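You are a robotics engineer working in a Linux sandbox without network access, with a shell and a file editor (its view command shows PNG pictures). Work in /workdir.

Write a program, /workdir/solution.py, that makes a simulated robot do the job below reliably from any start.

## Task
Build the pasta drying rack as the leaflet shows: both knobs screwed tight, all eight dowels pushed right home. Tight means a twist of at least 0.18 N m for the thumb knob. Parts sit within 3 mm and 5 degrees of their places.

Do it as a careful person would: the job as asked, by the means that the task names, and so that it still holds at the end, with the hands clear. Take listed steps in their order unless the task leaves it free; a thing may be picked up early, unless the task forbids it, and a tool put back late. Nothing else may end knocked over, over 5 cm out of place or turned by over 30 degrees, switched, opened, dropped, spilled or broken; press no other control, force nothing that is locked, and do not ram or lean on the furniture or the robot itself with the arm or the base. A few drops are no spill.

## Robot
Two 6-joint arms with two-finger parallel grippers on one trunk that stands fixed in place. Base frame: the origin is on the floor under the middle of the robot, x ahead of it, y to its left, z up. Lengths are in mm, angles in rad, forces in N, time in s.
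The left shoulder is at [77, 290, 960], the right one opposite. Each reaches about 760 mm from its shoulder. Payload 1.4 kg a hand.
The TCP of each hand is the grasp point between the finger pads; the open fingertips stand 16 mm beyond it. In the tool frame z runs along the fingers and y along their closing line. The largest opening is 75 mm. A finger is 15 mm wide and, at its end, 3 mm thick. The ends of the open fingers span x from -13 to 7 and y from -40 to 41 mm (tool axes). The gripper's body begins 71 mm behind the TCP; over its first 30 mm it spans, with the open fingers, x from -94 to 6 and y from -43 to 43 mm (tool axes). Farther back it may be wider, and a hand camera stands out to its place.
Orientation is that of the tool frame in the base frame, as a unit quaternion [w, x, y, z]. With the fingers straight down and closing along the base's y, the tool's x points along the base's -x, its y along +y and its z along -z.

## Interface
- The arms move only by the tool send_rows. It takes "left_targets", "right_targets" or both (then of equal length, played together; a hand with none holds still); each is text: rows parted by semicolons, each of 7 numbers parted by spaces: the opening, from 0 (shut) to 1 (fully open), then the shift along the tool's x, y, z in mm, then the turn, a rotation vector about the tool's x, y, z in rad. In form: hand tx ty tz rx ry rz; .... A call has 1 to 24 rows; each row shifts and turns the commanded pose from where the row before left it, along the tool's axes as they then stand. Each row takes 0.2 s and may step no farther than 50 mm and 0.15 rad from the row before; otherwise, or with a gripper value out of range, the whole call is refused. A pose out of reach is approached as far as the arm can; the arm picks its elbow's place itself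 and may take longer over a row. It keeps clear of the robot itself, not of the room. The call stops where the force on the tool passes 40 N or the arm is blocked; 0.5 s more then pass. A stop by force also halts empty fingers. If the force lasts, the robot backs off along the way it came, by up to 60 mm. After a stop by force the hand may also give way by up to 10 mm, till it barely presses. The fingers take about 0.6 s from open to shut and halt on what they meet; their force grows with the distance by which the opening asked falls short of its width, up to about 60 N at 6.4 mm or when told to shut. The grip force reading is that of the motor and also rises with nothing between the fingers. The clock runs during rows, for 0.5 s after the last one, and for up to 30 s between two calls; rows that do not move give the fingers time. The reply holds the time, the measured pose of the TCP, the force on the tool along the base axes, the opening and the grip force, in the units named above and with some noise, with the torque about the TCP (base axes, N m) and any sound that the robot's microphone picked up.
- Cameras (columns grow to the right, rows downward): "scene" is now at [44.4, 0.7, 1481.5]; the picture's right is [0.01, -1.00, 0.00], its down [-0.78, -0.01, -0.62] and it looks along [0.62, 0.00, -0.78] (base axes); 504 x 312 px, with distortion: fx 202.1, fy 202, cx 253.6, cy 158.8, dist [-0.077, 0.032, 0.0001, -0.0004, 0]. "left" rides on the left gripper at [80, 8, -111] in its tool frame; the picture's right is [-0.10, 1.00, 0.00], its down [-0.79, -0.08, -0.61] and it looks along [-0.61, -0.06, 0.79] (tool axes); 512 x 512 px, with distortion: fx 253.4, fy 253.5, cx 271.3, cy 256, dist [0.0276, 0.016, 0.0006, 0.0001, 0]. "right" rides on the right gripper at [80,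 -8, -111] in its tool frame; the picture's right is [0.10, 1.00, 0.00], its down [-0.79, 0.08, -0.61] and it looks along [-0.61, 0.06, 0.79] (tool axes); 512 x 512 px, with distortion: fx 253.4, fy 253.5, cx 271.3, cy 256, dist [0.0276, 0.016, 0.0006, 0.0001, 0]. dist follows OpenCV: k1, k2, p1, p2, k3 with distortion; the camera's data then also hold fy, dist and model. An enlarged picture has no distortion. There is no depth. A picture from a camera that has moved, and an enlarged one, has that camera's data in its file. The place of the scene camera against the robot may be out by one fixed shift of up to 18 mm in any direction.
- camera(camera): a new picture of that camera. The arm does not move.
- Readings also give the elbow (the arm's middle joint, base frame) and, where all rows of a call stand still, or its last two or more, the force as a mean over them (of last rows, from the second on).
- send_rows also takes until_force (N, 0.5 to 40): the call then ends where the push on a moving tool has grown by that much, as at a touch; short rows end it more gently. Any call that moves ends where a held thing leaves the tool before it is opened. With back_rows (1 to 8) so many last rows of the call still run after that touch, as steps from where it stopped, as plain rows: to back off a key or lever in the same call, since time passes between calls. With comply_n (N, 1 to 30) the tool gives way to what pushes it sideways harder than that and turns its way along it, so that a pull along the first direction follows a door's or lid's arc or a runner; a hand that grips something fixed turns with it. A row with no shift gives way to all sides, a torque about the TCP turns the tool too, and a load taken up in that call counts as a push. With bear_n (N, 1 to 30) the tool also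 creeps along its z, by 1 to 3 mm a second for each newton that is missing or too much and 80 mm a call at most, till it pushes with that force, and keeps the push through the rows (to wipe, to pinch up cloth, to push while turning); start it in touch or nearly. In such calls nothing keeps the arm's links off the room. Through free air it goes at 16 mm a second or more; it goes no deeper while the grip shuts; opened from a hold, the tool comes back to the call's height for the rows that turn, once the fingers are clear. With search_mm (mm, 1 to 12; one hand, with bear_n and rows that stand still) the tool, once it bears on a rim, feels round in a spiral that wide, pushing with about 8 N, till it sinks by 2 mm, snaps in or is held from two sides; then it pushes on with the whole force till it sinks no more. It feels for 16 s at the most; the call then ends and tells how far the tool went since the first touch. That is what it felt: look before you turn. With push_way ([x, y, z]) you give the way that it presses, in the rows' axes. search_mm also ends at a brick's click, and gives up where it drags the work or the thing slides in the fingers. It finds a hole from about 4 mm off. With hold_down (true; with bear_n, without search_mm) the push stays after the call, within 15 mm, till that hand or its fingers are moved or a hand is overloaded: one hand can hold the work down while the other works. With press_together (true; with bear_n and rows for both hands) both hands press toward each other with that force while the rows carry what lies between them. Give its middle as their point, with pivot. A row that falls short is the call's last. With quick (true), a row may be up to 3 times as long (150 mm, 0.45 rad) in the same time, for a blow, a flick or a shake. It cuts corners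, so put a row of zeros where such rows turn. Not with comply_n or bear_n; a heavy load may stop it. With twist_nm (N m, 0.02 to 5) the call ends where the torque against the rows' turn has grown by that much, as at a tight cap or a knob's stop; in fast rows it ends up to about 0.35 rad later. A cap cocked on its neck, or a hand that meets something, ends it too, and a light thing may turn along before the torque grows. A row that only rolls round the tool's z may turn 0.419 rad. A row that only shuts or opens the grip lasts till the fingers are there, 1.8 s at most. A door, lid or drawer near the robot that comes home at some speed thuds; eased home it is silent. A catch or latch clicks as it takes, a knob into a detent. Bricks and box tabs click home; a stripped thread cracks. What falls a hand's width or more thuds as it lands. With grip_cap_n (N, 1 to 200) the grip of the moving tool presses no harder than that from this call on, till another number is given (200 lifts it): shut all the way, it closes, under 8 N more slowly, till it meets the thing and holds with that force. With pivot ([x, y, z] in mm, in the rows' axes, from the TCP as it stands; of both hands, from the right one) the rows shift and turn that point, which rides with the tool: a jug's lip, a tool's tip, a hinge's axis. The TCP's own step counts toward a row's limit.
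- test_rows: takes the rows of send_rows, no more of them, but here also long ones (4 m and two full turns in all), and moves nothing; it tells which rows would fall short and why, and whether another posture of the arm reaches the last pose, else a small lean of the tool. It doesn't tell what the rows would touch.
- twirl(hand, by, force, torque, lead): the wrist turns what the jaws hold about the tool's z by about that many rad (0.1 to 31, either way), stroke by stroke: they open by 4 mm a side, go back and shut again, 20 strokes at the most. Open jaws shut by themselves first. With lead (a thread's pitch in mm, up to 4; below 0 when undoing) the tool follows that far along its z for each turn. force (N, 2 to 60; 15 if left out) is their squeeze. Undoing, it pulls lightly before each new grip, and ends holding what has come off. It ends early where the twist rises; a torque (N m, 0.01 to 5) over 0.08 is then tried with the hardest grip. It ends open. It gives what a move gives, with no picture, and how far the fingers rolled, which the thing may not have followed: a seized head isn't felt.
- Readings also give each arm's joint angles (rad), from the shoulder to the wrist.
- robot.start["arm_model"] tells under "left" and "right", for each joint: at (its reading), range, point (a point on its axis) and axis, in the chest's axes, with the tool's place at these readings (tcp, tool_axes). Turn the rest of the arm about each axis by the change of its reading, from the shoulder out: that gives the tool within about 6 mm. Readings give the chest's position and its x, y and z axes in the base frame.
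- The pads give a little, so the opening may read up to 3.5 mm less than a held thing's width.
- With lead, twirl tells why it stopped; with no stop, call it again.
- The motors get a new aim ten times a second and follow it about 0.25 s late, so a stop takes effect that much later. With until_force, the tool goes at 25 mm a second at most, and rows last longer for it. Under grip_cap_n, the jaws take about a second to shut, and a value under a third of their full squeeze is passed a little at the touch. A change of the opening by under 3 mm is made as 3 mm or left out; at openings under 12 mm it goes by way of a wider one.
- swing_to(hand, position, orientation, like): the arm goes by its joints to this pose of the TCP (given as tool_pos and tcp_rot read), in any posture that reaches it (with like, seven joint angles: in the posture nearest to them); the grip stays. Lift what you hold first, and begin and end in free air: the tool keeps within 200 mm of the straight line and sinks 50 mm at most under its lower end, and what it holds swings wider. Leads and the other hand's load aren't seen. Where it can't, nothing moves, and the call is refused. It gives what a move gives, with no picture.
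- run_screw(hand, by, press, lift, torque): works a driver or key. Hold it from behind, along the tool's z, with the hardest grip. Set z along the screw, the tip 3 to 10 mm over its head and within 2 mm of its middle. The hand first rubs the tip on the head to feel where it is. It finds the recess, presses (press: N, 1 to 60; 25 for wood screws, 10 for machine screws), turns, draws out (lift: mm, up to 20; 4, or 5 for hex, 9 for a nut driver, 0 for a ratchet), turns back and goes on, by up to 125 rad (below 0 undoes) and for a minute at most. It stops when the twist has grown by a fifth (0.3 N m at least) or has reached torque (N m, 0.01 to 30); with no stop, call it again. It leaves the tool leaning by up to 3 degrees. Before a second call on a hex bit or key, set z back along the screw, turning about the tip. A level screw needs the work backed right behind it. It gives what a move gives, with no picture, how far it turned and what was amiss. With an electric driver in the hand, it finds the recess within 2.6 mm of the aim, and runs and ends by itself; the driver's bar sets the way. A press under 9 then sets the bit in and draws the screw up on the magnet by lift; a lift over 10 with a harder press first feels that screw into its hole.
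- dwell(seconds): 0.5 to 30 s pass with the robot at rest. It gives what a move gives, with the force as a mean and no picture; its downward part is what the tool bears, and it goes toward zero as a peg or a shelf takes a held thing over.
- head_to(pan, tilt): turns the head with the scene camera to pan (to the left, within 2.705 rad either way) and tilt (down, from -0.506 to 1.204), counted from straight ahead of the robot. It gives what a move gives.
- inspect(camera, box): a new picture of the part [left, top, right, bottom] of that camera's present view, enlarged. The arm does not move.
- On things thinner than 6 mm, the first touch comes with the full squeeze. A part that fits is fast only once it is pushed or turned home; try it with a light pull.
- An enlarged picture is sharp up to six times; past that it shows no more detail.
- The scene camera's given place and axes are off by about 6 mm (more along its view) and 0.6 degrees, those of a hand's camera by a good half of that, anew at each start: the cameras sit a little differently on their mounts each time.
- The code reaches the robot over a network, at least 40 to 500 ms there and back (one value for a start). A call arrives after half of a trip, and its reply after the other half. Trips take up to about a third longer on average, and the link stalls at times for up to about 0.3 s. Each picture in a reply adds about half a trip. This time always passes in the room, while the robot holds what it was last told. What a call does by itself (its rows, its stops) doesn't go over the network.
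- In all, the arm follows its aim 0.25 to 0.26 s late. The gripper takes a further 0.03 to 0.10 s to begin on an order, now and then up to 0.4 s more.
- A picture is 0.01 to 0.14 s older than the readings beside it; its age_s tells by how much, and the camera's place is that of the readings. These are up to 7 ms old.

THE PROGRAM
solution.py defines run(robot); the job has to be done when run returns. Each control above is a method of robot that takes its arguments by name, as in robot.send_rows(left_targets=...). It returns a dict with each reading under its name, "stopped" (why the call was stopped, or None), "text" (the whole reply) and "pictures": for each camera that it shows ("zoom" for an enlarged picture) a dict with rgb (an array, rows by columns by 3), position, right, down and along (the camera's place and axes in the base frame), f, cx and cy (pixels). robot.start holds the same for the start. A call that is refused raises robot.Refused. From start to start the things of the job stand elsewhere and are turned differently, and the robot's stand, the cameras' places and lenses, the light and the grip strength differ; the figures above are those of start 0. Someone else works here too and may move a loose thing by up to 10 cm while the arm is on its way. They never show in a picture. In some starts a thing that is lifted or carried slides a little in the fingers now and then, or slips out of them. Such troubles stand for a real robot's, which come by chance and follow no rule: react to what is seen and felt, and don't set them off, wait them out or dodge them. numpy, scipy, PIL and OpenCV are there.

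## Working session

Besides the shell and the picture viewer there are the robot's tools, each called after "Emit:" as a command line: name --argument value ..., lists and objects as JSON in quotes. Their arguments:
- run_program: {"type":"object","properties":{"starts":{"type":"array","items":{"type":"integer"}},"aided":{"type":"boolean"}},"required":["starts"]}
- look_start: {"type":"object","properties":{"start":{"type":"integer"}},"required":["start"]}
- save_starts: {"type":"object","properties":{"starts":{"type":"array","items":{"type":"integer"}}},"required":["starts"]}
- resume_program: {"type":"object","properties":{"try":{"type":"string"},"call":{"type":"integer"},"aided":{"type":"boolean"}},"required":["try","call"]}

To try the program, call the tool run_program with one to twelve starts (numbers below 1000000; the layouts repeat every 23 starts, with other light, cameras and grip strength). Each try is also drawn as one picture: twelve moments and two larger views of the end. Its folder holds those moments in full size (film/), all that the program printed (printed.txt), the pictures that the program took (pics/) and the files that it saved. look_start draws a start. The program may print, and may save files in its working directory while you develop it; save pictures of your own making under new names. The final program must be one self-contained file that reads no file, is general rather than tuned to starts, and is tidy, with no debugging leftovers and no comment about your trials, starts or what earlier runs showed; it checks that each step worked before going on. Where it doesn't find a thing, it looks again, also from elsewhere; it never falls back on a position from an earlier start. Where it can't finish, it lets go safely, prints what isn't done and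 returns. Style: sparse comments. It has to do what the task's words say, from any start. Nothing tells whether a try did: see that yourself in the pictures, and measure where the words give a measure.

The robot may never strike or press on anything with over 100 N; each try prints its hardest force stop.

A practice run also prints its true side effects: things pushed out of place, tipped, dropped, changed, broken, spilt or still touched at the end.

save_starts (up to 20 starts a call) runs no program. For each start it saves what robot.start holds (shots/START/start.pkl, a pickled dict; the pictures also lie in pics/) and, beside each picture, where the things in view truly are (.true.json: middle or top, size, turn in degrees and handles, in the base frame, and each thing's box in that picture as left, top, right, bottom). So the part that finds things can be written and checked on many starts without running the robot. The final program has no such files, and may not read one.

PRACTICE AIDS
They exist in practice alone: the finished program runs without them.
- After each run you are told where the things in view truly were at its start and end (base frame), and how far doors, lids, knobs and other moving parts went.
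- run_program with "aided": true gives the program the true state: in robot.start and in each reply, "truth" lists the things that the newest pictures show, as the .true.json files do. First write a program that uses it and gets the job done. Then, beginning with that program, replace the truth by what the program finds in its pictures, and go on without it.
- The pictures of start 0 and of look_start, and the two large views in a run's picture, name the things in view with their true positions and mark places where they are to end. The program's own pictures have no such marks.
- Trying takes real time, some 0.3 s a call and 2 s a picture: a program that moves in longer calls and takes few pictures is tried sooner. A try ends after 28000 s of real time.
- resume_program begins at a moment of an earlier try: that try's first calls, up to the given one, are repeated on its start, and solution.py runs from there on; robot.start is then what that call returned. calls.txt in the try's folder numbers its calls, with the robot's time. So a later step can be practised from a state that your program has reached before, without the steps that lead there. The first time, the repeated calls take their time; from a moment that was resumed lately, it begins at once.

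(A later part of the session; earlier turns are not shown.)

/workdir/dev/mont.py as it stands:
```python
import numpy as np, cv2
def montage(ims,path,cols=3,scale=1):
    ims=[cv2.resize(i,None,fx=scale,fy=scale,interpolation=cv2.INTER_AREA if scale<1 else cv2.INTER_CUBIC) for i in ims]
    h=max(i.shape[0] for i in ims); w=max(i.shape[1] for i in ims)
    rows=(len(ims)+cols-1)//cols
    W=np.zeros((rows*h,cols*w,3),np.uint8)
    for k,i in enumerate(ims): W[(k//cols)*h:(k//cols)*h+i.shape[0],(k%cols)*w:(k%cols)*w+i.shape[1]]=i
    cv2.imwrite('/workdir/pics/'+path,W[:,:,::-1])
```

```bash
cd /workdir; ls runs | tail -15; cat runs/070_start485/printed.txt; tail -60 runs/070_start485/calls.txt
```

```text
067_start466
068_start466
069_start466
070_start483
070_start484
070_start485
070_start486
070_start487
070_start488
070_start489
070_start490
070_start491
070_start492
070_start493
070_start494
Stopped because the left arm did not arrive: out of reach. Not done: a knob, a dowel from the left, a dowel from the left, a dowel from the left, a dowel from the left, a dowel from the right, a dowel from the right, a dowel from the right, a dowel from the right, a last look.
693 751.0 s inspect
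694 751.2 s inspect
695 751.5 s inspect
696 751.7 s inspect
697 751.9 s inspect
698 752.2 s inspect
699 752.4 s inspect
700 752.7 s inspect
701 756.8 s send_rows
702 760.1 s send_rows
703 760.2 s inspect
704 760.3 s inspect
705 760.4 s inspect
706 762.1 s inspect
707 762.3 s inspect
708 762.4 s inspect
709 762.5 s inspect
710 767.1 s send_rows
711 770.2 s send_rows
712 771.0 s swing_to
713 771.8 s swing_to
714 775.8 s send_rows
715 776.6 s swing_to
716 776.6 s inspect
717 776.7 s inspect
718 776.8 s inspect
719 777.0 s inspect
720 777.1 s inspect
721 777.2 s inspect
722 777.3 s inspect
723 777.8 s inspect
724 778.0 s inspect
725 778.2 s inspect
726 778.4 s inspect
727 778.7 s inspect
728 778.9 s inspect
729 779.2 s inspect
730 779.4 s inspect
731 779.6 s inspect
732 783.9 s send_rows
733 787.3 s send_rows
734 787.4 s inspect
735 787.5 s inspect
736 787.6 s inspect
737 789.3 s inspect
738 789.4 s inspect
739 789.5 s inspect
740 789.6 s inspect
741 794.1 s send_rows
742 794.9 s swing_to
743 797.6 s send_rows
744 799.0 s send_rows
745 799.8 s send_rows
746 801.2 s send_rows
747 802.1 s send_rows
748 803.5 s send_rows
749 806.8 s send_rows
750 807.5 s swing_to
751 810.9 s send_rows
752 811.7 s swing_to
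```

```bash
cd /workdir; wc -l src/*; cat src/g_*
```

```text
      0 src/__pycache__
    142 src/a_geometry.py
    264 src/b_shapes.py
    102 src/c_picture.py
    327 src/d_model.py
    211 src/e_fit.py
    121 src/f_find.py
    267 src/g_motion.py
    283 src/h_scene.py
    312 src/i_hand.py
    211 src/j_feed.py
    412 src/k_build.py
     90 src/l_run.py
   2742 total
from f_find import *

JOINT_COST = np.array([450, 450, 330, 200, 170, 110.0])
ELBOW_ROOM = 18.0


class Trouble(Exception):
    """A step did not work out."""


class NoWay(Trouble):
    """An arm cannot get past what is round it."""


class Moved(Trouble):
    """A part has been found again, but somewhere else than planned for."""


class Missing(Trouble):
    """A part is not where it was taken to be."""


class Room:
    """What one arm has to keep clear of."""

    def __init__(self, world, arm, ignore=(), width=None, keep_off=(), alone=False):
        self.arm, self.width = arm, arm.width if width is None else width
        known = [b for b in world.bodies if b.known and b not in ignore]
        load = lambda a: np.vstack([np.zeros((0, 4))] + [
            np.c_[apply(inv(a.pose()) @ b.pose(), b.shape.balls()[:, :3]), b.shape.balls()[:, 3]] for b in known if b.carried_by(a)])
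        self.load = load(arm)
        loose = [b for b in known if not any(b.carried_by(a) for a in world.arms.values())]
        self.boxes = [(b.pose(), lo, hi) for b in loose for lo, hi in b.shape.boxes] + [(np.eye(4), *box) for box in TRUNK]
        if world.board is not None:
            strays = [abs(b.value[1, 3]) + 90 for b in loose if b.parent is world.board and abs(b.value[1, 3]) > BOARD[1] / 2 - 30]
            B, edge = world.board.pose(), max([BOARD[1] / 2 + 10] + strays)
            self.boxes += [(B, np.array(lo, float), np.array(hi, float)) for lo, hi in (
                ((-280, -900, -60), (900, 900, -BOARD[2])), ((240, -900, -60), (900, 900, 330)),
                ((-200, edge, -60), (900, 900, 45)), ((-200, -900, -60), (900, -edge, 45)))]
        other = next(a for a in world.arms.values() if a is not arm)
        postures = [other.true_q()] + [other.ik(X)[0] for X in keep_off]
        centres, radii = other.balls(postures, other.width, load(other))
        self.other = centres.reshape(-1, 3), np.tile(radii, len(postures)) + ELBOW_ROOM
        self.alone = alone

    def clearance(self, Q):
        centres, radii = self.arm.balls(Q, self.width, self.load)
        low, high = centres.min((0, 1)) - 110, centres.max((0, 1)) + 110
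        least = np.full(len(centres), 60.0)
        for X, lo, hi in self.boxes:
            box = apply(X, corners(lo, hi))
            if (box.max(0) > low).all() and (box.min(0) < high).all():
                least = np.minimum(least, (box_distance(centres, X, lo, hi) - radii).min(1))
        near = ((self.other[0] > low - 50) & (self.other[0] < high + 50)).all(1)
        if near.any() and not self.alone:
            there, size = self.other[0][near], self.other[1][near]
            for k in range(0, len(centres), 64):
                apart = cdist(centres[k:k + 64].reshape(-1, 3), there) - size
                least[k:k + 64] = np.minimum(least[k:k + 64], (apart.min(1).reshape(-1, len(radii)) - radii).min(1))
        return least

    def route(self, start, goal, rng, wanted=22.0):
        """Way points in joint space: a lazy shortest path through postures drawn between the two."""
        arm, ends = self.arm, np.array([start, goal])
        at_ends = self.clearance(ends)
        length = lambda d: np.linalg.norm(d * JOINT_COST, axis=-1)

        def free(Q):
            need = np.min([np.minimum(c - 1.5 + 0.12 * length(Q - q), wanted) for c, q in zip(at_ends, ends)], 0)
            return self.clearance(Q) >= need

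        def passable(a, b):
            Q = np.linspace(a, b, int(length(b - a) / 14) + 2)
            return free(Q[::4]).all() and free(Q).all()

        if passable(start, goal):
            return ends
        for count, scatter in ((50, 0.2), (120, 0.35), (200, 0.5)):
            lifted = [arm.ik(shift(0, 0, up) @ arm.fk(q) @ shift(0, 0, -back))
                      for q in ends for up in (0, 30, 70, 130, 200) for back in (0, 50, 120) if up or back]
            t = rng.random((count, 1))
            Q = start + (goal - start) * t + rng.standard_normal((count, 6)) * scatter - [0, 0.7 * scatter, 0, 0, 0, 0]
            Q = np.vstack([q for q, margin in lifted if margin > 0.03] + [Q])
            Q = Q[(np.abs(arm.ik(arm.frames(Q)[:, 5] @ arm.tool)[0] - Q).max(1) < 0.01)
                  & (arm.ik(arm.frames(Q)[:, 5] @ arm.tool)[1] > 0.05)]
            Q = np.vstack([ends, Q[free(Q)]])
            cost, checked = length(Q[:, None] - Q[None]) + 40, set()
            for _ in range(250):
                far, before = dijkstra(cost, indices=0, return_predecessors=True)
                if not np.isfinite(far[1]):
                    break
                path = [1]
                while path[0]:
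                    path.insert(0, before[path[0]])
                for i, j in zip(path, path[1:]):
                    if (i, j) not in checked and not passable(Q[i], Q[j]):
                        cost[i, j] = cost[j, i] = np.inf
                        break
                    checked.add((i, j))
                else:
                    return Q[path]
        if wanted > 10:
            return self.route(start, goal, rng, 8.0)
        raise NoWay(f"no clear way for the {arm.side} arm")


class Driver:
    """Moves the arms in terms of where the hands truly are, and takes pictures."""

    def __init__(self, robot):
        self.robot, self.world, self.reply = robot, World(robot.start), robot.start
        self.left, self.right = self.world.arms["left"], self.world.arms["right"]
        self.frames = {side: robot.start["pictures"][side] for side in ("left", "right", "scene")}

    @property
    def board(self):
        return self.world.board

    def call(self, name, **arguments):
        try:
            reply = getattr(self.robot, name)(**arguments)
        except self.robot.Refused as refusal:
            raise Trouble(f"the robot refused {name}: {refusal}") from refusal
        if "left_tool_pos" in reply:
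            self.reply = reply
            self.world.read(reply)
        return reply

    def other(self, arm):
        return self.left if arm is self.right else self.right

    def room(self, arm, **options):
        return Room(self.world, arm, **options)

    def force(self, arm):
        return np.array(self.reply.get(arm.side + "_mean force") or self.reply[arm.side + "_ft_force"])

    def play(self, arm, aims):
        """Sends aims, one to a row. Returns why the robot stopped, if it did."""
        aims = [X for A, B in zip([arm.aim] + aims, aims) for X in self.steps(A, B, 48.0, 0.145)]
        for first in range(0, len(aims), 24):
            rows = []
            for X in aims[first:first + 24]:
                step = inv(arm.aim) @ X
                d, w = step[:3, 3].round(1), rotvec(step[:3, :3]).round(3)
                rows.append(" ".join(f"{v:.3f}" for v in (arm.opening, *d, *w)))
                arm.aim = arm.aim @ pose(rot(w), d)
            reply = self.call("send_rows", **{arm.side + "_targets": ";".join(rows)})
            stopped = reply["stopped"] or ("out of reach" if "out of reach" in reply["text"] else None)
            if stopped:
                arm.aim, arm.in_step = arm.read_pose, False
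            self.mind_grips()
            if stopped:
                return stopped
        return None

    def mind_grips(self):
        for arm in (self.left, self.right):
            body = arm.held
            if body is not None and arm.width < arm.grasp * 0.5:
                self.slipped(arm, body)
                raise Trouble(f"the {body.name} slipped from the grip")

    def slipped(self, arm, body):
        arm.held = None
        self.lose(body)

    def lose(self, body):
        body.attach(self.board)
        body.known = body.fitted = False

    def resync(self, arm):
        """Gives the robot the aim as a whole, since it takes a new one of its own when it stops short."""
        x, y, z, w = Rotation.from_matrix(arm.aim[:3, :3]).as_quat()
        try:
            self.call("swing_to", hand=arm.side, position=arm.aim[:3, 3].tolist(), orientation=[w, x, y, z],
                      like=self.reply[arm.side + "_joint angles"])
            arm.in_step = True
        except Trouble:
            pass

    def effort(self, arm, q, pushes=()):
        """Joint torques that bear what the hand holds and give these (force, point) pushes."""
        move = arm.fk(q) @ inv(arm.pose())
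        weights = [(EZ * b.shape.weight, apply(move, b.point(*b.shape.middle))) for b in self.world.bodies if b.parent is arm]
        return sum((arm.torques(q, force, point) for force, point in weights + list(pushes)), np.zeros(6))

    def offset(self, arm, q, pushes=()):
        effort = self.effort(arm, q, pushes)
        return effort / STIFFNESS - arm.errors(q, -effort)

    def aim_for(self, arm, X, pushes=()):
        """The pose to ask for so that the hand truly gets to X and pushes there."""
        q, _ = arm.ik(X)
        return arm.as_read(q + self.offset(arm, q, pushes)) @ inv(arm.fk(q)) @ X

    def steps(self, A, B, pace, turn=0.13):
        d, w = gap(A, B)
        n = int(max(1, np.ceil(np.linalg.norm(d) / pace), np.ceil(np.linalg.norm(w) / turn)))
        return [between(A, B, (k + 1) / n) for k in range(n)]

    def line(self, arm, X, pace=25.0):
        return self.play(arm, self.steps(arm.aim, self.aim_for(arm, X), pace))

    def nudge(self, arm, d, w=(0, 0, 0), pace=10.0):
        """Moves the aim by a shift and a turn in base axes."""
        X = arm.pose()
        step = inv(X) @ pose(rot(w) @ X[:3, :3], X[:3, 3] + d)
        return self.play(arm, self.steps(arm.aim, arm.aim @ step, pace))

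    def settle(self, arm, X, within=0.7, point=(0, 0, 0), tries=4):
        """Works off what friction leaves between the hand and X; point is the place in the hand that matters."""
        for _ in range(tries):
            d, w = gap(arm.pose(), X)
            if np.linalg.norm(apply(X, point) - apply(arm.pose(), point)) < within and np.linalg.norm(w) < 0.8 * DEG * within:
                return
            if np.linalg.norm(d) > 12:
                raise Trouble(f"the {arm.side} hand is held up")
            self.nudge(arm, d * 0.7, w * 0.7)

    def travel(self, arm, X, opening=None, ignore=(), pace=42.0):
        goal, margin = arm.ik(X)
        if margin < -0.02:
            raise Trouble(f"out of the {arm.side} arm's reach")
        arm.opening = arm.opening if opening is None else opening / FULL_OPEN
        room = self.room(arm, ignore=ignore, width=max(arm.width, opening or 0))
        way = room.route(arm.true_q(), goal, self.world.rng)
        Q = np.vstack([np.linspace(a, b, 60) for a, b in zip(way, way[1:])])
        poses = inv(arm.stand()) @ arm.frames(Q + np.linspace(self.offset(arm, Q[0]), self.offset(arm, Q[-1]), len(Q)))[:, 5] @ arm.tool
        poses[0] = arm.aim
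        moves = [gap(A, B) for A, B in zip(poses, poses[1:])]
        done = np.r_[0, np.cumsum([max(np.linalg.norm(d) / pace, np.linalg.norm(w) / 0.135) for d, w in moves])]
        n = int(np.ceil(done[-1] + 1.2))
        speeds = np.ones(n)
        speeds[[0, -1]] = 0.4
        marks = np.interp(np.cumsum(speeds) / speeds.sum() * done[-1], done, np.arange(len(done)))
        aims = [between(poses[min(int(m), len(poses) - 2)], poses[min(int(m), len(poses) - 2) + 1], m - min(int(m), len(poses) - 2))
                for m in marks]
        stopped = self.play(arm, aims)
        d, w = gap(arm.pose(), X)
        if not arm.in_step or np.linalg.norm(d) > 12 or np.linalg.norm(w) > 2.5 * DEG:
            self.resync(arm)
        if np.linalg.norm(gap(arm.pose(), X)[0]) > 22:
            raise Trouble(f"the {arm.side} arm did not arrive: {stopped}")

    def grip(self, arm, width, then=()):
        arm.opening = width / FULL_OPEN
        return self.play(arm, [arm.aim, *then])

    def view(self, camera, points=None, border=25.0):
        """A picture, enlarged round the points if there are any; None if they lie outside it."""
        if points is None:
            self.frames[camera.name] = picture = self.call("camera", camera=camera.name)["pictures"][camera.name]
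        else:
            whole = View(self.frames[camera.name], camera)
            uv, depth = whole.project(np.atleast_2d(points))
            if depth.min() < 20 or not whole.shows(np.atleast_2d(points)).any():
                return None
            uv = np.clip(uv, 0, whole.size)
            need = uv.max(0) - uv.min(0) + 2 * border * whole.f[0] / depth.min()
            half = whole.size / 2 * np.clip((need / whole.size).max(), 1 / 6, 1)
            middle = np.clip((uv.max(0) + uv.min(0)) / 2, half, whole.size - half)
            box = [int(round(v)) for v in np.r_[middle - half, middle + half]]
            picture = self.call("inspect", camera=camera.name, box=box)["pictures"]["zoom"]
        if camera.parent is not None:
            camera.parent.read_camera(picture)
        return View(picture, camera)wc: src/__pycache__: Is a directory
```

```bash
cd /workdir; cat src/h_scene.py src/l_run.py
```

```text
from g_motion import *

ON_BOARD = spread((5, 5, 0.15), (0.06, 0.06, 3))
PROPPED = spread((5, 5, 5), (5, 5, 3))
JOSTLED = spread((1.5, 1.5, 0), (0, 0, 1))
NUDGED = spread((0.15, 0.15, 0), (0, 0, 0.08))
SHOVED = spread((8, 8, 1), (0.5, 0.5, 5))
RAISED = spread(6, 2)
TILTED = spread(8, 7)


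class Scene(Driver):
    """Finds the parts and learns the errors of the arms and cameras."""

    def cameras(self):
        return [self.left.camera, self.right.camera, self.world.head]

    def parts(self):
        return [self.foot, self.beam] + self.posts + self.dowels + self.knobs

    def rack(self):
        return [body for body in self.parts() if body.carried_by(self.foot)]

    def frame(self):
        return [body for body in self.rack() if body not in self.dowels]

    def wobble(self, body, scale):
        body.loosen(spread(*body.shape.play) * scale, body.pose() @ shift(body.shape.pivot))

    def seat(self, body, parent, out=0.0):
        """Takes a part to be so far short of its seat, within its play."""
        body.place(parent, self.seats[body] @ body.shape.settled(out), np.zeros(6))
        self.wobble(body, 1 + out / 4)

    def reseat(self):
        """Forgets the errors that the fitted parts have gathered against each other."""
        for body in self.rack():
            if body.fitted and body not in self.knobs:
                self.seat(body, body.parent)

    def find_rack(self, views, without=None, scales=(1, 10)):
        """Fits the rack's frame, which may have been shifted or swayed."""
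        def admit(scale):
            self.foot.loosen(NUDGED * scale)
            if self.beam.fitted and self.beam is not without:
                self.wobble(self.beam, 0.6 * np.sqrt(scale))

        bodies = [body for body in self.frame() if not body.carried_by(without or self.world.head)]
        return self.world.fit_best(views, bodies, [lambda s=s: admit(s) for s in scales])

    def park(self, arm):
        s = -arm.sign
        X = pose(tool_axes(-s * 10 * DEG, 70 * DEG), (270, s * 480, 1000))
        if np.linalg.norm(gap(arm.pose(), X)[0]) > 15:
            self.travel(arm, X)
            self.resync(arm)

    def park_both(self):
        try:
            self.park(self.left)
        except Trouble:
            self.park(self.right)
            self.park(self.left)
        self.park(self.right)

    def overview(self):
        """Enlarged pictures from the head that together cover the work area."""
        B = self.board.pose()
        tiles = [corners((near, y - 180, 0), (far, y + 180, 0)) for near, far in ((-280, 60), (0, 330)) for y in (-340, 0, 340)]
        return [v for v in (self.view(self.world.head, apply(B, tile), 5) for tile in tiles) if v]

    def find_work_board(self):
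        for pan, tilt in ((0.0, 0.95), (0.3, 0.95), (-0.3, 0.95), (0.0, 0.7), (0.0, 1.15)):
            self.call("head_to", pan=pan, tilt=tilt)
            picture = self.frames["scene"] = self.call("camera", camera="scene")["pictures"]["scene"]
            if self.world.head is None:
                self.world.head = Body(self.world.filter, None, np.eye(4), np.zeros(6), name="scene")
            self.world.head.place(None, camera_pose(picture), spread((11, 11, 14), 0.45))
            view = View(picture, self.world.head)
            cast = colour_cast(view.rgb)
            if cast is None:
                continue
            view.camera.cast = cast
            X = find_board(view)
            if X is not None and view.shows(apply(X, Board().corners), 8).all():
                self.world.board = self.world.add("board", Board(), None, X, spread(18, (0.02, 0.02, 1.2)))
                self.first_views = self.overview()
                self.world.fit(self.first_views)
                return
        raise Trouble("the work board was not found")

    def list_parts(self):
        def unseen(name, shape, count):
            bodies = [self.world.add(name, shape, self.board, np.eye(4), np.zeros(6)) for _ in range(count)]
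            for body in bodies:
                body.known = False
            return bodies

        (self.foot,), (self.beam,) = unseen("foot", Foot(), 1), unseen("beam", Beam(), 1)
        self.posts, self.dowels, self.knobs = unseen("post", Post(), 2), unseen("dowel", Dowel(), 8), unseen("knob", Knob(), 2)

    def inside(self, X):
        """How far a pose on the board lies inside its edge, and the way out over the nearest edge."""
        room = BOARD[:2] / 2 - np.abs(X[:2, 3])
        axis = room.argmin()
        return room[axis], np.eye(3)[axis] * np.sign(X[axis, 3])

    def raised(self, X, up):
        """A place on the board that the head sees in the same spot, but higher."""
        sight = apply(inv(self.board.pose()), self.world.head.point()) - X[:3, 3]
        return shift(sight / sight[2] * up) @ X

    def by_foot(self, X, within):
        return self.foot.known and box_distance(X[:3, 3], self.foot.value, *self.foot.shape.boxes[0]) < within

    def ground(self, X, length):
        """The height and the slope at which something long comes to rest over a place on the board."""
        along, levels = np.linspace(-0.5, 0.5, 21) * length, np.arange(-BOARD[2], 40)
        points = apply(self.board.pose() @ shift(0, 0, -X[2, 3]) @ X, along[:, None, None] * EX + levels[:, None] * EZ)
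        solid = [box_distance(points, b.pose(), *box) < 0.5 for b in self.world.bodies if b.known for box in b.shape.boxes]
        top = np.where(np.any(solid, 0), levels, levels[0]).max(1)
        slopes = (top[11:] - top[:10, None]) / (along[11:] - along[:10, None])
        heights = top[11:] - slopes * along[11:]
        return round(heights.max()), round(slopes.flat[heights.argmax()] / DEG)

    def lying(self, X, length, *poses):
        """Guesses (pose on the board, doubt) for a long part that is seen at X and lies in one of these ways."""
        rest = lambda up: self.ground(self.raised(X, up), length)
        rests = dict.fromkeys(rest(rest(up)[0]) for up in (0, -BOARD[2], FOOT[2]))
        ways = [(up, slope, PROPPED if slope else ON_BOARD) for up, slope in rests] + [(min(rests)[0] + 5, 0, PROPPED)]
        if self.by_foot(X, 60):
            ways.append((14, 0, PROPPED * 1.4))
        return [(self.raised(X, up) @ turned(EY, -slope) @ local, sigmas) for up, slope, sigmas in ways for local in poses]

    def rods(self, survey, pattern, count, apart):
        """Likely places of something long and wooden; on a table of the same colour it shows only as a change."""
        return [found for colour in ("wood", "new") for found in survey.search(colour, *pattern, HALF_TURN, count, apart)]

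    def rod_guesses(self, X, length, *poses):
        return [guess for along in (0, 20, -20) for guess in self.lying(X @ shift(along, 0, 0), length, *poses)]

    def beam_guesses(self, X):
        leaning = [(self.raised(X, 10) @ Beam.rest @ turned(EX, roll), spread((5, 5, 4), (8, 2, 3))) for roll in (-30, 30, -60, 60)]
        return self.lying(X, BEAM[0], Beam.rest, shift(0, 0, BEAM[1] / 2) @ turned(EX, 90)) + leaning

    def knob_guesses(self, X):
        room, out = self.inside(X)
        levels = [z for z, possible in ((0, room > -6), (-BOARD[2], room < 6)) if possible]
        if self.by_foot(X, 20):
            levels.append(FOOT[2])
        flat_ways = [np.eye(4), shift(0, 0, KNOB_H) @ turned(EX, 180)]
        on_side = [flat((0, 0, 15.3), yaw * DEG) @ turned(EY, 90) @ shift(0, 0, -7) for yaw in range(0, 360, 45)]
        guesses = [(self.raised(X, z) @ local, spread((5, 5, 0.15), (0.1, 0.1, 0))) for local in flat_ways for z in levels]
        if -25 < room < 6:
            guesses += [(shift(-EZ * 4) @ X @ turned(np.cross(EZ, out), tilt), spread((4, 4, 2), (5, 5, 0))) for tilt in (25, 40)]
        return guesses + [(self.raised(X, levels[0]) @ local, spread((0.4, 5, 5), (14, 0.3, 0))) for local in on_side]

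    def sightings(self, name, survey, count):
        """Likely places of a kind of part, as (score, guesses, what it stands in)."""
        if name == "foot":
            return [(score, self.lying(X, FOOT[0], shift(0, 0, FOOT[2] / 2)), None)
                    for score, X in survey.search("red", *slab_pattern(*FOOT), HALF_TURN, count)]
        if name == "beam":
            found = survey.search("red", *slab_pattern(*BEAM, 9), HALF_TURN, count)
            if self.foot.known:
                on_foot = [self.foot.value @ shift(x, y, 0) for y in (-60, -40, 40, 60) for x in (0, -25, 25, -50, 50)]
                found += [(0.25, self.raised(X @ shift(0, 0, FOOT[2] / 2), -FOOT[2])) for X in on_foot]
            return [(score, self.beam_guesses(X), None) for score, X in found]
        if name == "post":
            standing = survey.search("wood", *POST_PATTERN, count=count, bonus=survey.mean("dark", HOLDER_PATTERN) - 0.5)
            return [(score, [(X @ shift(x, 0, 0), spread((4, 4, 0.1), (0.6, 0.6, 1.4))) for x in (0, -9, 9)], Holder())
                    for score, X in standing] + [(score, self.rod_guesses(X, 170, Post.rest, turned(EZ, 180) @ Post.rest), None)
                                                 for score, X in self.rods(survey, slab_pattern(170, 24, 22, 9), count, 25)]
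        if name == "dowel":
            return [(score, [(X @ shift(0, 0, DOWEL_REST), spread((5, 5, 0.2), (0, 0.1, 2)))], Rest())
                    if survey.at("plain", REST_PATTERN, X) > 0.4
                    else (score, self.rod_guesses(self.raised(X @ shift(0, 0, 9), -9), 150, Dowel.rest), None)
                    for score, X in self.rods(survey, slab_pattern(150, 12, 15, 8), count, 12)]
        found = survey.search("dark", *KNOB_PATTERN, count=count, apart=14, bonus=0.5 * survey.mean("plain", KNOB_TOP) - 0.3)
        found += survey.search("grey", *UNDERSIDE_PATTERN, count=count, apart=14, bonus=-0.2)
        return [(score, self.knob_guesses(X), None) for score, X in found]

    def close_views(self, X, shape, views):
        """An enlarged picture from the head of a part at X, and those of the views that come from the hands."""
        return self.pictures(apply(X, shape.corners), [self.world.head], 25) + [v for v in views if v.camera is not self.world.head]

    def search_for(self, missing, views):
        survey = Survey(self.world, views, self.first_views)
        for score, guesses, stand in sorted(self.sightings(missing[0].name, survey, len(missing) + 3), key=lambda s: -s[0]):
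            if score < 0.25 or not missing:
                break
            body = missing[0]
            X = self.board.pose() @ guesses[0][0]
            if any(np.linalg.norm(b.point(*b.shape.middle) - apply(X, b.shape.middle)) < 11 for b in self.parts() if b.known):
                continue
            close = self.close_views(X, body.shape, views)
            if stand is not None:
                stand = self.world.add("stand", stand, body, shift(0, 0, -guesses[0][0][2, 3]), np.zeros(6))
            group = self.frame() if body is self.foot else [body]
            report = self.world.fit_best(close, group, [lambda g=g: body.place(self.board, *g) for g in guesses], 2.0, 0.08)
            agree, seen = report.get(body, (0, 0))
            print('   sighting', body.name, round(score, 2), len(guesses), stand is not None, round(agree, 2), int(seen), body.point(), body.pose()[:3, 2])
            body.known = agree > 0.72 and seen > 24
            if body.known:
                missing.pop(0)
            if stand is not None:
                stand.attach(self.board)
                stand.known = body.known

    def take_stock(self, needed):
        """Checks the parts against new pictures and searches for those that are gone, till needed() is true."""
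        for arm in (None, self.left, self.right):
            views = self.overview()
            if arm is not None:
                if arm.held or not self.vantage(arm, self.board.point(0, -arm.sign * 120, 0), arm.sign * 25, 55, 430):
                    continue
                views.append(self.view(arm.camera))
            for body in self.parts():
                if body.known and not body.fitted and body.parent is self.board:
                    group = self.frame() if body is self.foot else [body]
                    changes = [lambda s=s: body.loosen(s, flat(body.point(*body.shape.middle))) for s in (JOSTLED, SHOVED)]
                    close = self.close_views(body.pose(), body.shape, views)
                    report = self.world.fit_best(close, group, changes)
                    if report.get(body, (0, 0))[0] > 0.45:
                        report.update(self.world.fit_along(close, body, 99))
                    agree, seen = report.get(body, (0, 0))
                    body.known = agree > 0.6 or seen < 10
                elif body.fitted and body in self.knobs and self.foot.known:
                    body.loosen(spread((0.3, 0.3, 2), 0))
                    agree, seen = self.world.fit(self.close_views(body.pose(), body.shape, views), [body]).get(body, (0, 0))
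                    if agree < 0.4 and seen > 20 and body not in self.tight:
                        self.lose(body)
            for name in ("foot", "beam", "post", "dowel", "knob"):
                missing = [b for b in self.parts() if b.name == name and not b.known and not b.fitted]
                if missing:
                    self.search_for(missing, views)
            if arm is not None:
                self.park(arm)
            if needed():
                return

    def vantage(self, arm, points, azimuth, elevation, distance=260.0, roll=0.0, keep_off=()):
        """Brings a hand's camera to the clear place nearest to the wish (in degrees and mm) that shows the points."""
        points = np.atleast_2d(points)
        steps = (range(-48, 49, 12), range(-24, 25, 8), (-40, 0, 40, 90, 150), (-40, -20, 0, 20, 40))
        away = np.stack(np.meshgrid(*steps), -1).reshape(-1, 4)
        wish = away[np.argsort(np.linalg.norm(away * (1, 1.3, 0.25, 0.5), axis=1))] + (azimuth, elevation + 90, distance, roll)
        sight = Rotation.from_euler("ZYZ", wish[:, [0, 1, 3]], degrees=True).as_matrix()
        eyes = points.mean(0) - sight[:, :, 2] * wish[:, 2:3]
        X = np.tile(np.eye(4), (len(wish), 1, 1))
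        X[:, :3, :3] = sight @ rot(EY * 17 * DEG)
        X[:, :3, 3] = eyes - X[:, :3, :3] @ arm.camera.value[:3, 3]
        Q, margin = arm.ik(X)
        good = np.flatnonzero(margin > 0.08)[:400]
        if len(good):
            good = good[self.room(arm, keep_off=keep_off).clearance(Q[good]) > 26]
        occluders = self.world.occluders(arm.camera, arm)
        for k in good[:60]:
            if self.world.hidden(eyes[k], points + unit(eyes[k] - points) * 20, occluders).mean() < 0.3:
                self.travel(arm, X[k])
                return True
        return False

    def pictures(self, points, cameras=None, border=25.0):
        """Enlarged pictures of the points from each camera that has a clear view of some of them."""
        points, views = np.atleast_2d(points), []
        for camera in cameras or self.cameras():
            if np.linalg.norm(camera.point() - points.mean(0)) < 480 or camera is self.world.head:
                views.append(self.view(camera, points, border))
        return [view for view in views if view]

    def calibrate(self, arm):
        target = self.board.point(0, -arm.sign * 60, 35)
        for azimuth, elevation, distance, roll in ((20, 50, 400, 0), (70, 30, 330, 45), (-5, 25, 330, -45), (50, 65, 290, -50),
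                                                   (15, 55, 290, 60)):
            if self.vantage(arm, target, arm.sign * azimuth, elevation, distance, arm.sign * roll):
                view = self.view(arm.camera)
                cast = colour_cast(view.rgb)
                if cast is not None and not arm.camera.cast.any():
                    arm.camera.cast = cast
                self.world.fit([view], [arm.fingers], 0.75)
                self.world.fit([view])
        self.park(arm)
from k_build import *

# A picture that shows too little can also end in a numerical error.
SETBACKS = (Trouble, ValueError, LookupError, cv2.error)


class Job(Builder):
    def prepare(self):
        self.park_both()
        self.find_work_board()
        self.list_parts()
        self.take_stock(lambda: True)
        for arm in (self.left, self.right):
            self.calibrate(arm)
        self.take_stock(lambda: all(body.known for body in self.parts()))

    def to_do(self):
        """The steps that are left, in the leaflet's order, as (words, method, arguments)."""
        steps = [(f"pushing a {body.name} home", self.confirm, (body,)) for body in self.rack() if body in self.unconfirmed]
        steps += [("a post", self.set_post, ()) for post in self.posts if not post.fitted]
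        steps += [("the beam", self.set_beam, ())] * (not self.beam.fitted)
        steps += [("a knob", self.set_knob, (post,)) for post in sorted(self.posts, key=lambda post: -post.value[0, 3])
                  if not any(knob.parent is post for knob in self.tight)]
        filled = [self.seats[dowel][:2, 3] for dowel in self.dowels if dowel.fitted]
        steps += [(f"a dowel from the {words}", self.set_dowel, (x, side)) for words, side in (("left", 1), ("right", -1))
                  for x in HOLES if not any(at == x and y * side > 0 for at, y in filled)]
        steps += [("pushing a dowel home", self.push_again, (dowel,)) for dowel in self.dowels if dowel in self.proud]
        steps += [(f"straightening a {body.name}", self.straighten, (body,)) for body in self.askew]
        return steps + [("a last look", self.look_over, ())] * (not self.looked_over)

    def free_hands(self):
        feed, engaged, self.feed, self.engaged = self.feed, self.engaged, None, None
        if feed is not None and feed.arm.held is feed.body and not feed.back_out():
            self.let_go(feed)
        if engaged is not None:
            self.draw_back(*engaged)

    def recover(self, afresh):
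        self.free_hands()
        for arm in (self.left, self.right):
            if afresh and arm.held:
                self.lay_down(arm)
        self.park_both()
        self.reseat()
        self.take_stock(lambda: all(body.known for body in self.parts()))

    def build(self):
        in_a_row = in_all = 0
        while self.to_do():
            try:
                if in_a_row:
                    self.recover(in_a_row == 3)
                if not self.foot.known:
                    raise Trouble("the foot was not found")
                _, step, arguments = self.to_do()[0]
                step(*arguments)
                in_a_row = 0
            except SETBACKS as trouble:
                print('TROUBLE', repr(trouble))
                in_a_row, in_all = in_a_row + 1, in_all + 1
                if in_a_row > 6 or in_all > 30:
                    raise
        self.park_both()

    def report(self):
        crooked = [body.name for body, offset in self.offsets.items() if abs(offset) > 2.2]
        print("The rack is built; the knobs took", " and ".join(f"{twist:.2f}" for twist in self.tight.values()), "N m.")
        if crooked:
            print("Not done: straightening a", " and a ".join(crooked))

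    def stand_down(self):
        """Leaves things as safely as it can."""
        laying_down = [lambda arm=arm: arm.held and self.lay_down(arm) for arm in (self.left, self.right)]
        for action in (self.free_hands, *laying_down, self.park_both):
            try:
                action()
            except SETBACKS as trouble:
                print("While standing down:", trouble)


def run(robot):
    job = Job(robot)
    try:
        job.prepare()
        job.build()
        job.report()
    except SETBACKS as trouble:
        left = [words for words, _, _ in job.to_do()] if job.board else ["the whole rack"]
        print(f"Stopped because {trouble}. Not done: {', '.join(left) or 'moving the hands clear'}.")
        job.stand_down()
```

```bash
cd /workdir; ls runs/070_start485 runs/070_start485/film; grep -v inspect runs/070_start485/calls.txt | tail -110 | awk '{printf "%s:%s:%s  ", $1,$2,$4} END{print ""}'; cat dev/dbg.py | head -150
```

```text
runs/070_start485:
calls.txt
film
film.png
pics
printed.txt
solution.py

runs/070_start485/film:
00_0s.png
01_37s.png
02_65s.png
03_101s.png
04_143s.png
05_203s.png
06_259s.png
07_360s.png
08_498s.png
09_652s.png
10_724s.png
11_812s.png
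492:559.0:send_rows  493:559.9:send_rows  494:560.9:send_rows  495:561.9:send_rows  496:562.9:send_rows  497:563.9:send_rows  498:564.9:send_rows  499:565.9:send_rows  500:566.8:send_rows  501:567.8:send_rows  502:568.8:send_rows  503:569.8:send_rows  504:570.6:send_rows  505:571.6:send_rows  506:575.4:send_rows  508:577.5:send_rows  509:578.5:send_rows  510:579.4:send_rows  511:580.2:send_rows  512:581.0:send_rows  513:581.8:send_rows  514:582.6:send_rows  515:583.8:send_rows  516:584.7:send_rows  517:586.1:send_rows  518:589.6:send_rows  519:590.4:swing_to  520:594.2:send_rows  523:597.4:send_rows  524:598.2:send_rows  525:599.0:send_rows  526:599.8:send_rows  527:600.5:send_rows  528:601.5:send_rows  529:603.3:send_rows  530:606.7:send_rows  531:609.8:send_rows  539:616.5:send_rows  540:619.3:send_rows  541:620.1:swing_to  542:620.9:swing_to  543:624.9:send_rows  544:625.7:swing_to  561:634.1:send_rows  562:637.2:send_rows  570:643.6:send_rows  571:644.4:swing_to  572:647.4:send_rows  573:648.1:swing_to  574:652.1:send_rows  575:652.9:swing_to  592:660.0:send_rows  593:663.2:send_rows  601:669.2:send_rows  602:670.0:swing_to  603:673.2:send_rows  604:674.6:send_rows  605:675.4:send_rows  606:676.2:send_rows  607:677.5:send_rows  608:678.5:send_rows  609:679.9:send_rows  610:682.9:send_rows  611:683.7:swing_to  612:687.1:send_rows  613:687.9:swing_to  631:694.5:send_rows  634:697.4:send_rows  635:698.2:send_rows  636:699.0:send_rows  637:699.9:send_rows  638:701.5:send_rows  639:705.3:send_rows  640:708.5:send_rows  648:715.2:send_rows  649:718.3:send_rows  650:719.1:swing_to  651:719.9:swing_to  652:723.9:send_rows  653:724.7:swing_to  670:732.0:send_rows  671:735.1:send_rows  679:740.4:send_rows  680:743.2:send_rows  681:744.0:swing_to  682:744.8:swing_to  683:748.8:send_rows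  684:749.6:swing_to  701:756.8:send_rows  702:760.1:send_rows  710:767.1:send_rows  711:770.2:send_rows  712:771.0:swing_to  713:771.8:swing_to  714:775.8:send_rows  715:776.6:swing_to  732:783.9:send_rows  733:787.3:send_rows  741:794.1:send_rows  742:794.9:swing_to  743:797.6:send_rows  744:799.0:send_rows  745:799.8:send_rows  746:801.2:send_rows  747:802.1:send_rows  748:803.5:send_rows  749:806.8:send_rows  750:807.5:swing_to  751:810.9:send_rows  752:811.7:swing_to  
VERBOSE=False
import re,sys,pickle,time,os,glob,traceback; sys.path.insert(0,'/workdir/src')
import importlib
last=sorted(glob.glob('/workdir/src/[a-z]_*.py'))[-1]
globals().update({k:v for k,v in vars(importlib.import_module(os.path.basename(last)[:-3])).items() if not k.startswith('__')})
from mont import montage
np.set_printoptions(precision=2,suppress=True,linewidth=200)
def overlay(w,view,bodies=None):
    bodies=[b for b in bodies or w.bodies if b.known and b.shape.colour]
    im=view.rgb.astype(np.uint8).copy()
    s=w.matches(view,bodies,3)
    for u,o,st,sg in zip(s['uv'],s['offset'],s['strength'],s['sigma']):
        ok=st>.2 and abs(o)<0.8+1.3*sg
        cv2.circle(im,tuple((u*16).astype(int).tolist()),14,(0,255,0) if ok else (255,0,255),-1,cv2.LINE_AA,4)
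    return im
CENTRE={'post':(0,0,112),'knob':(0,0,8.5),'board':(0,0,2)}
def compare(job,names=None):
    out=[]
    for b in job.world.bodies:
        if not b.shape.colour or not b.known or (names and b.name not in names): continue
        c=b.point(*CENTRE.get(b.name,(0,0,0)))
        ts=[t for t in job.truth.values() if t['name'].endswith(b.name)]
        if ts:
            t=min(ts,key=lambda t:np.linalg.norm(c-t['centre']))
            out.append('%s %s'%(b.name,np.round(c-t['centre'],1)))
    print('  est-true:',' '.join(out))
def watch(job,pics=True,fits=True):
    """Logs fits, calls and overlays of a job."""
    job.truth={}; job.count=0; job.nfit=0; t0=time.time()
    os.makedirs('ov',exist_ok=True)
    fit=job.world.fit; call=job.call
    def call2(name,**k):
        r=call(name,**k); job.count+=1
        if r.get('truth') is not None and 'pictures' in r and r['pictures']:
            if job.truth_clock!=job.reply['clock']: job.truth={}
            job.truth_clock=job.reply['clock']
            for t in r['truth']: job.truth[t['name'],tuple(t['centre'])]=t
        if any(w in r.get('text','') for w in ('thud','click','crack','sound')): print('  [%d] HEARD'%job.count,[l for l in r['text'].split('\n') if any(w in l for w in ('thud','click','crack','sound'))])
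        if r.get('stopped'): print('  [%d] STOPPED'%job.count,r['stopped'])
        if name in ('send_rows','swing_to'):
            odd=[l for l in r['text'].split('\n') if l.strip() and not l.startswith(('left_','right_','chest','head','clock','truth'))]
            a=job.world.arms[k.get('hand') or ('left' if 'left_targets' in k else 'right')]
            d,w=gap(a.read_pose,a.aim)
            if VERBOSE or any(re.search('short|reach|limit|clear|block|stop',l) for l in odd) or np.linalg.norm(d)>16: print('  [%d] TEXT'%job.count,a.side,'lag',d.round(1),(w/DEG).round(1),'q',a.q.round(2),odd)
        return r
    def fit2(views,bodies=None,*a):
        t=time.time(); rep=fit(views,bodies,*a); job.nfit+=1
        if fits: print('  fit%d [%d] %s t=%.0f (%.1fs) s=%.1f'%(job.nfit,job.count,'+'.join(v.camera.name[0]+'%.0f'%(v.f[0]/250) for v in views),job.reply['clock'],time.time()-t,job.world.surprise),' '.join('%s:%.2f/%d'%(b.name[:2],a,n) for b,(a,n) in rep.items() if n>2))
        if pics:
            for i,v in enumerate(views): cv2.imwrite('ov/%03d_%d.jpg'%(job.nfit,i),overlay(job.world,v,bodies)[:,:,::-1],[1,92])
        return rep
    job.truth_clock=-1; job.call=call2; job.world.fit=fit2; job.world.surprise=0
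def arms(job):
    for a in (job.left,job.right):
        sd=np.sqrt(np.diag(job.world.filter.P))
        print('  ',a.side,a.value[:3],a.value[3:14]/DEG,'sd',sd[a.index][:3],sd[a.index][3:14]/DEG,'cam',a.camera.value[:3,3],sd[a.camera.index][:3],a.camera.cast)
def save(job,name):
    """Checkpoint for resume_program."""
    d={k:v for k,v in job.__dict__.items() if k not in ('robot','call')}
    fit=job.world.__dict__.pop('fit')
    os.makedirs('/workdir/ck',exist_ok=True)
    pickle.dump(d,open('/workdir/ck/%s.pkl'%name,'wb'))
    job.world.fit=fit
    print('CHECKPOINT',name,'call',job.count,'t',job.reply['clock'])
def load(cls,robot,name,**k):
    job=cls.__new__(cls); job.__dict__.update(pickle.load(open('/workdir/ck/%s.pkl'%name,'rb'))); job.robot=robot
    c,n=job.count,job.nfit
    print('LOADED',name,'call',c,'t',job.reply['clock'],'robot t',robot.start.get('clock'))
    watch(job,**k); job.count,job.nfit=c,n
    return job
def st(job,a,tag=''):
    r=job.reply
    print('  [%d] %s pos'%(job.count,tag),a.pose()[:3,3],'lag',gap(a.read_pose,a.aim)[0],gap(a.read_pose,a.aim)[1]/DEG,'F',job.force(a),'M',r[a.side+'_moment'],'w',a.width,r[a.side+'_finger_force'])
def say(job):
    print('   >>',' | '.join(l for l in job.reply['text'].split('\n') if not l.startswith(('left_','right_','chest','head'))))
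def tofile():
    sys.stdout=open('log.txt','w',buffering=1)
def steps(job):
    """Logs each step with a checkpoint before it."""
    def wrap_step(name):
        method=getattr(type(job),name)
        def step(*a):
            own={k:job.__dict__.pop(k) for k in STEPS}
            d={k:v for k,v in job.__dict__.items() if k not in ('robot','call','feed','cpu')}
            fit=job.world.__dict__.pop('fit'); pickle.dump(d,open('ck%d.pkl'%job.count,'wb')); job.world.fit=fit
            job.__dict__.update(own)
            print('STEP',name,[x for x in a if not isinstance(x,Body)],'call',job.count,'t %.0f'%job.reply['clock'],'real %.0f'%(time.time()-T0))
            try:
                r=method(job,*a)
                if name=='look_over': verdict(job,'LOOK')
                return r
            except SETBACKS:
                print('   at',' < '.join('%s:%d'%(f.name,f.lineno) for f in traceback.extract_tb(sys.exc_info()[2])[::-1][:5]),'call',job.count); raise
        return step
    T0=time.time()
    for name in STEPS: setattr(job,name,wrap_step(name))
STEPS=('push_again','set_post','set_beam','set_knob','set_dowel','recover','confirm','look_over','straighten')
def resume(robot,run,call,**k):
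    job=Job.__new__(Job); job.__dict__.update(pickle.load(open(glob.glob('/workdir/runs/%s*/ck%d.pkl'%(run,call))[0],'rb'))); job.robot=robot; job.feed=None
    if 'board' in job.__dict__: job.world.board=job.__dict__.pop('board')
    for b in job.world.bodies:
        if b.shape is not None: b.shape=type(b.shape)()
    if 'askew' not in job.__dict__:
        job.askew=[]; job.offsets={}; job.nudges=Counter(); job.engaged=None; job.first_views=job.__dict__.get('first_views',[])
        for d in job.dowels:
            if d.fitted:
                S=job.seats[d]; new=job.dowel_seat(round(S[0,3]),np.sign(S[1,3])); U=inv(S)@new
                d.relabel(U); job.seats[d]=new; job.holds[d]=(job.holds[d][0],inv(U)@job.holds[d][1])
    if isinstance(job.tight,set): job.tight={k:0 for k in job.tight}
    job.proud=job.__dict__.get('proud',set()); job.askew=list(job.askew); job.offsets=job.__dict__.get('offsets',{})
    c,n=job.count,job.nfit
    print('LOADED call',c,'t',job.reply['clock'],'robot t',robot.start.get('clock'))
    watch(job,**k); job.count,job.nfit=c,n; steps(job)
    return job
class Done(BaseException): pass
def drops(job,plan):
    """plan: list of (name, fraction of the way to the seat, or None to skip); opens the fingers behind the job's back."""
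    plan=list(plan); arrive=Feed.arrive
    def arrive2(self,*w):
        hit=next((p for p in plan if p[0]==self.body.name),None)
        def play2(arm,aims):
            if arm is not self.arm or len(aims)<3: return Job.play(job,arm,aims)
            del job.play; b=arm.held; k=int(round(len(aims)*hit[1])); aims=aims+[aims[-1]]*max(0,k+4-len(aims))
            if k: job.play(arm,aims[:k])
            print('DROP',b.name,hit[1],'at',b.point(*b.shape.middle),'call',job.count)
            arm.opening=(arm.width+10)/75; job.play(arm,aims[k:k+2]); arm.opening=0
            try: return job.play(arm,aims[k+2:])
            finally:
                job.view(job.world.head)
                print('DROP  width',arm.width,[(t['centre'],t['yaw'],t['tilt']) for t in job.truth.values() if t['name'].endswith(b.name) and (b.name!='dowel' or abs(t['centre'][2]-766)>1 and t['centre'][2]<940)],'foot',job.foot.point().round())
        if hit:
            plan.remove(hit)
            if hit[1] is not None: job.play=play2
        try: return arrive(self,*w)
        finally: job.__dict__.pop('play',None)
    Feed.arrive=arrive2
def shorten(job,skip=(),until=None):
    """Leaves out steps whose words hold one of these."""
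    full=Job.to_do
    Job.to_do=lambda self:[s for s in full(self) if not any(w in s[0] for w in skip)]
def along():
    fa=World.fit_along
    def fit_along(self,views,body,reach):
        t=time.time(); X=body.pose(); s=self.support(views,body,body.shape.along,1.0) if views and body.shape.along is not None else 1
        r=fa(self,views,body,reach)
        if s<0.75: print('ALONG',body.name,reach,'support %.2f'%s,'-> %.2f'%self.support(views,body,body.shape.along,1.0),'moved',(inv(X)@body.pose())[:3,3].round(1),'%.1fs'%(time.time()-t))
        return r
    World.fit_along=fit_along
def start_number(): return int(re.search(r'start(\d+)',os.getcwd()).group(1))
def whole(robot,job=None,plan=(),skip=(),**k):
```

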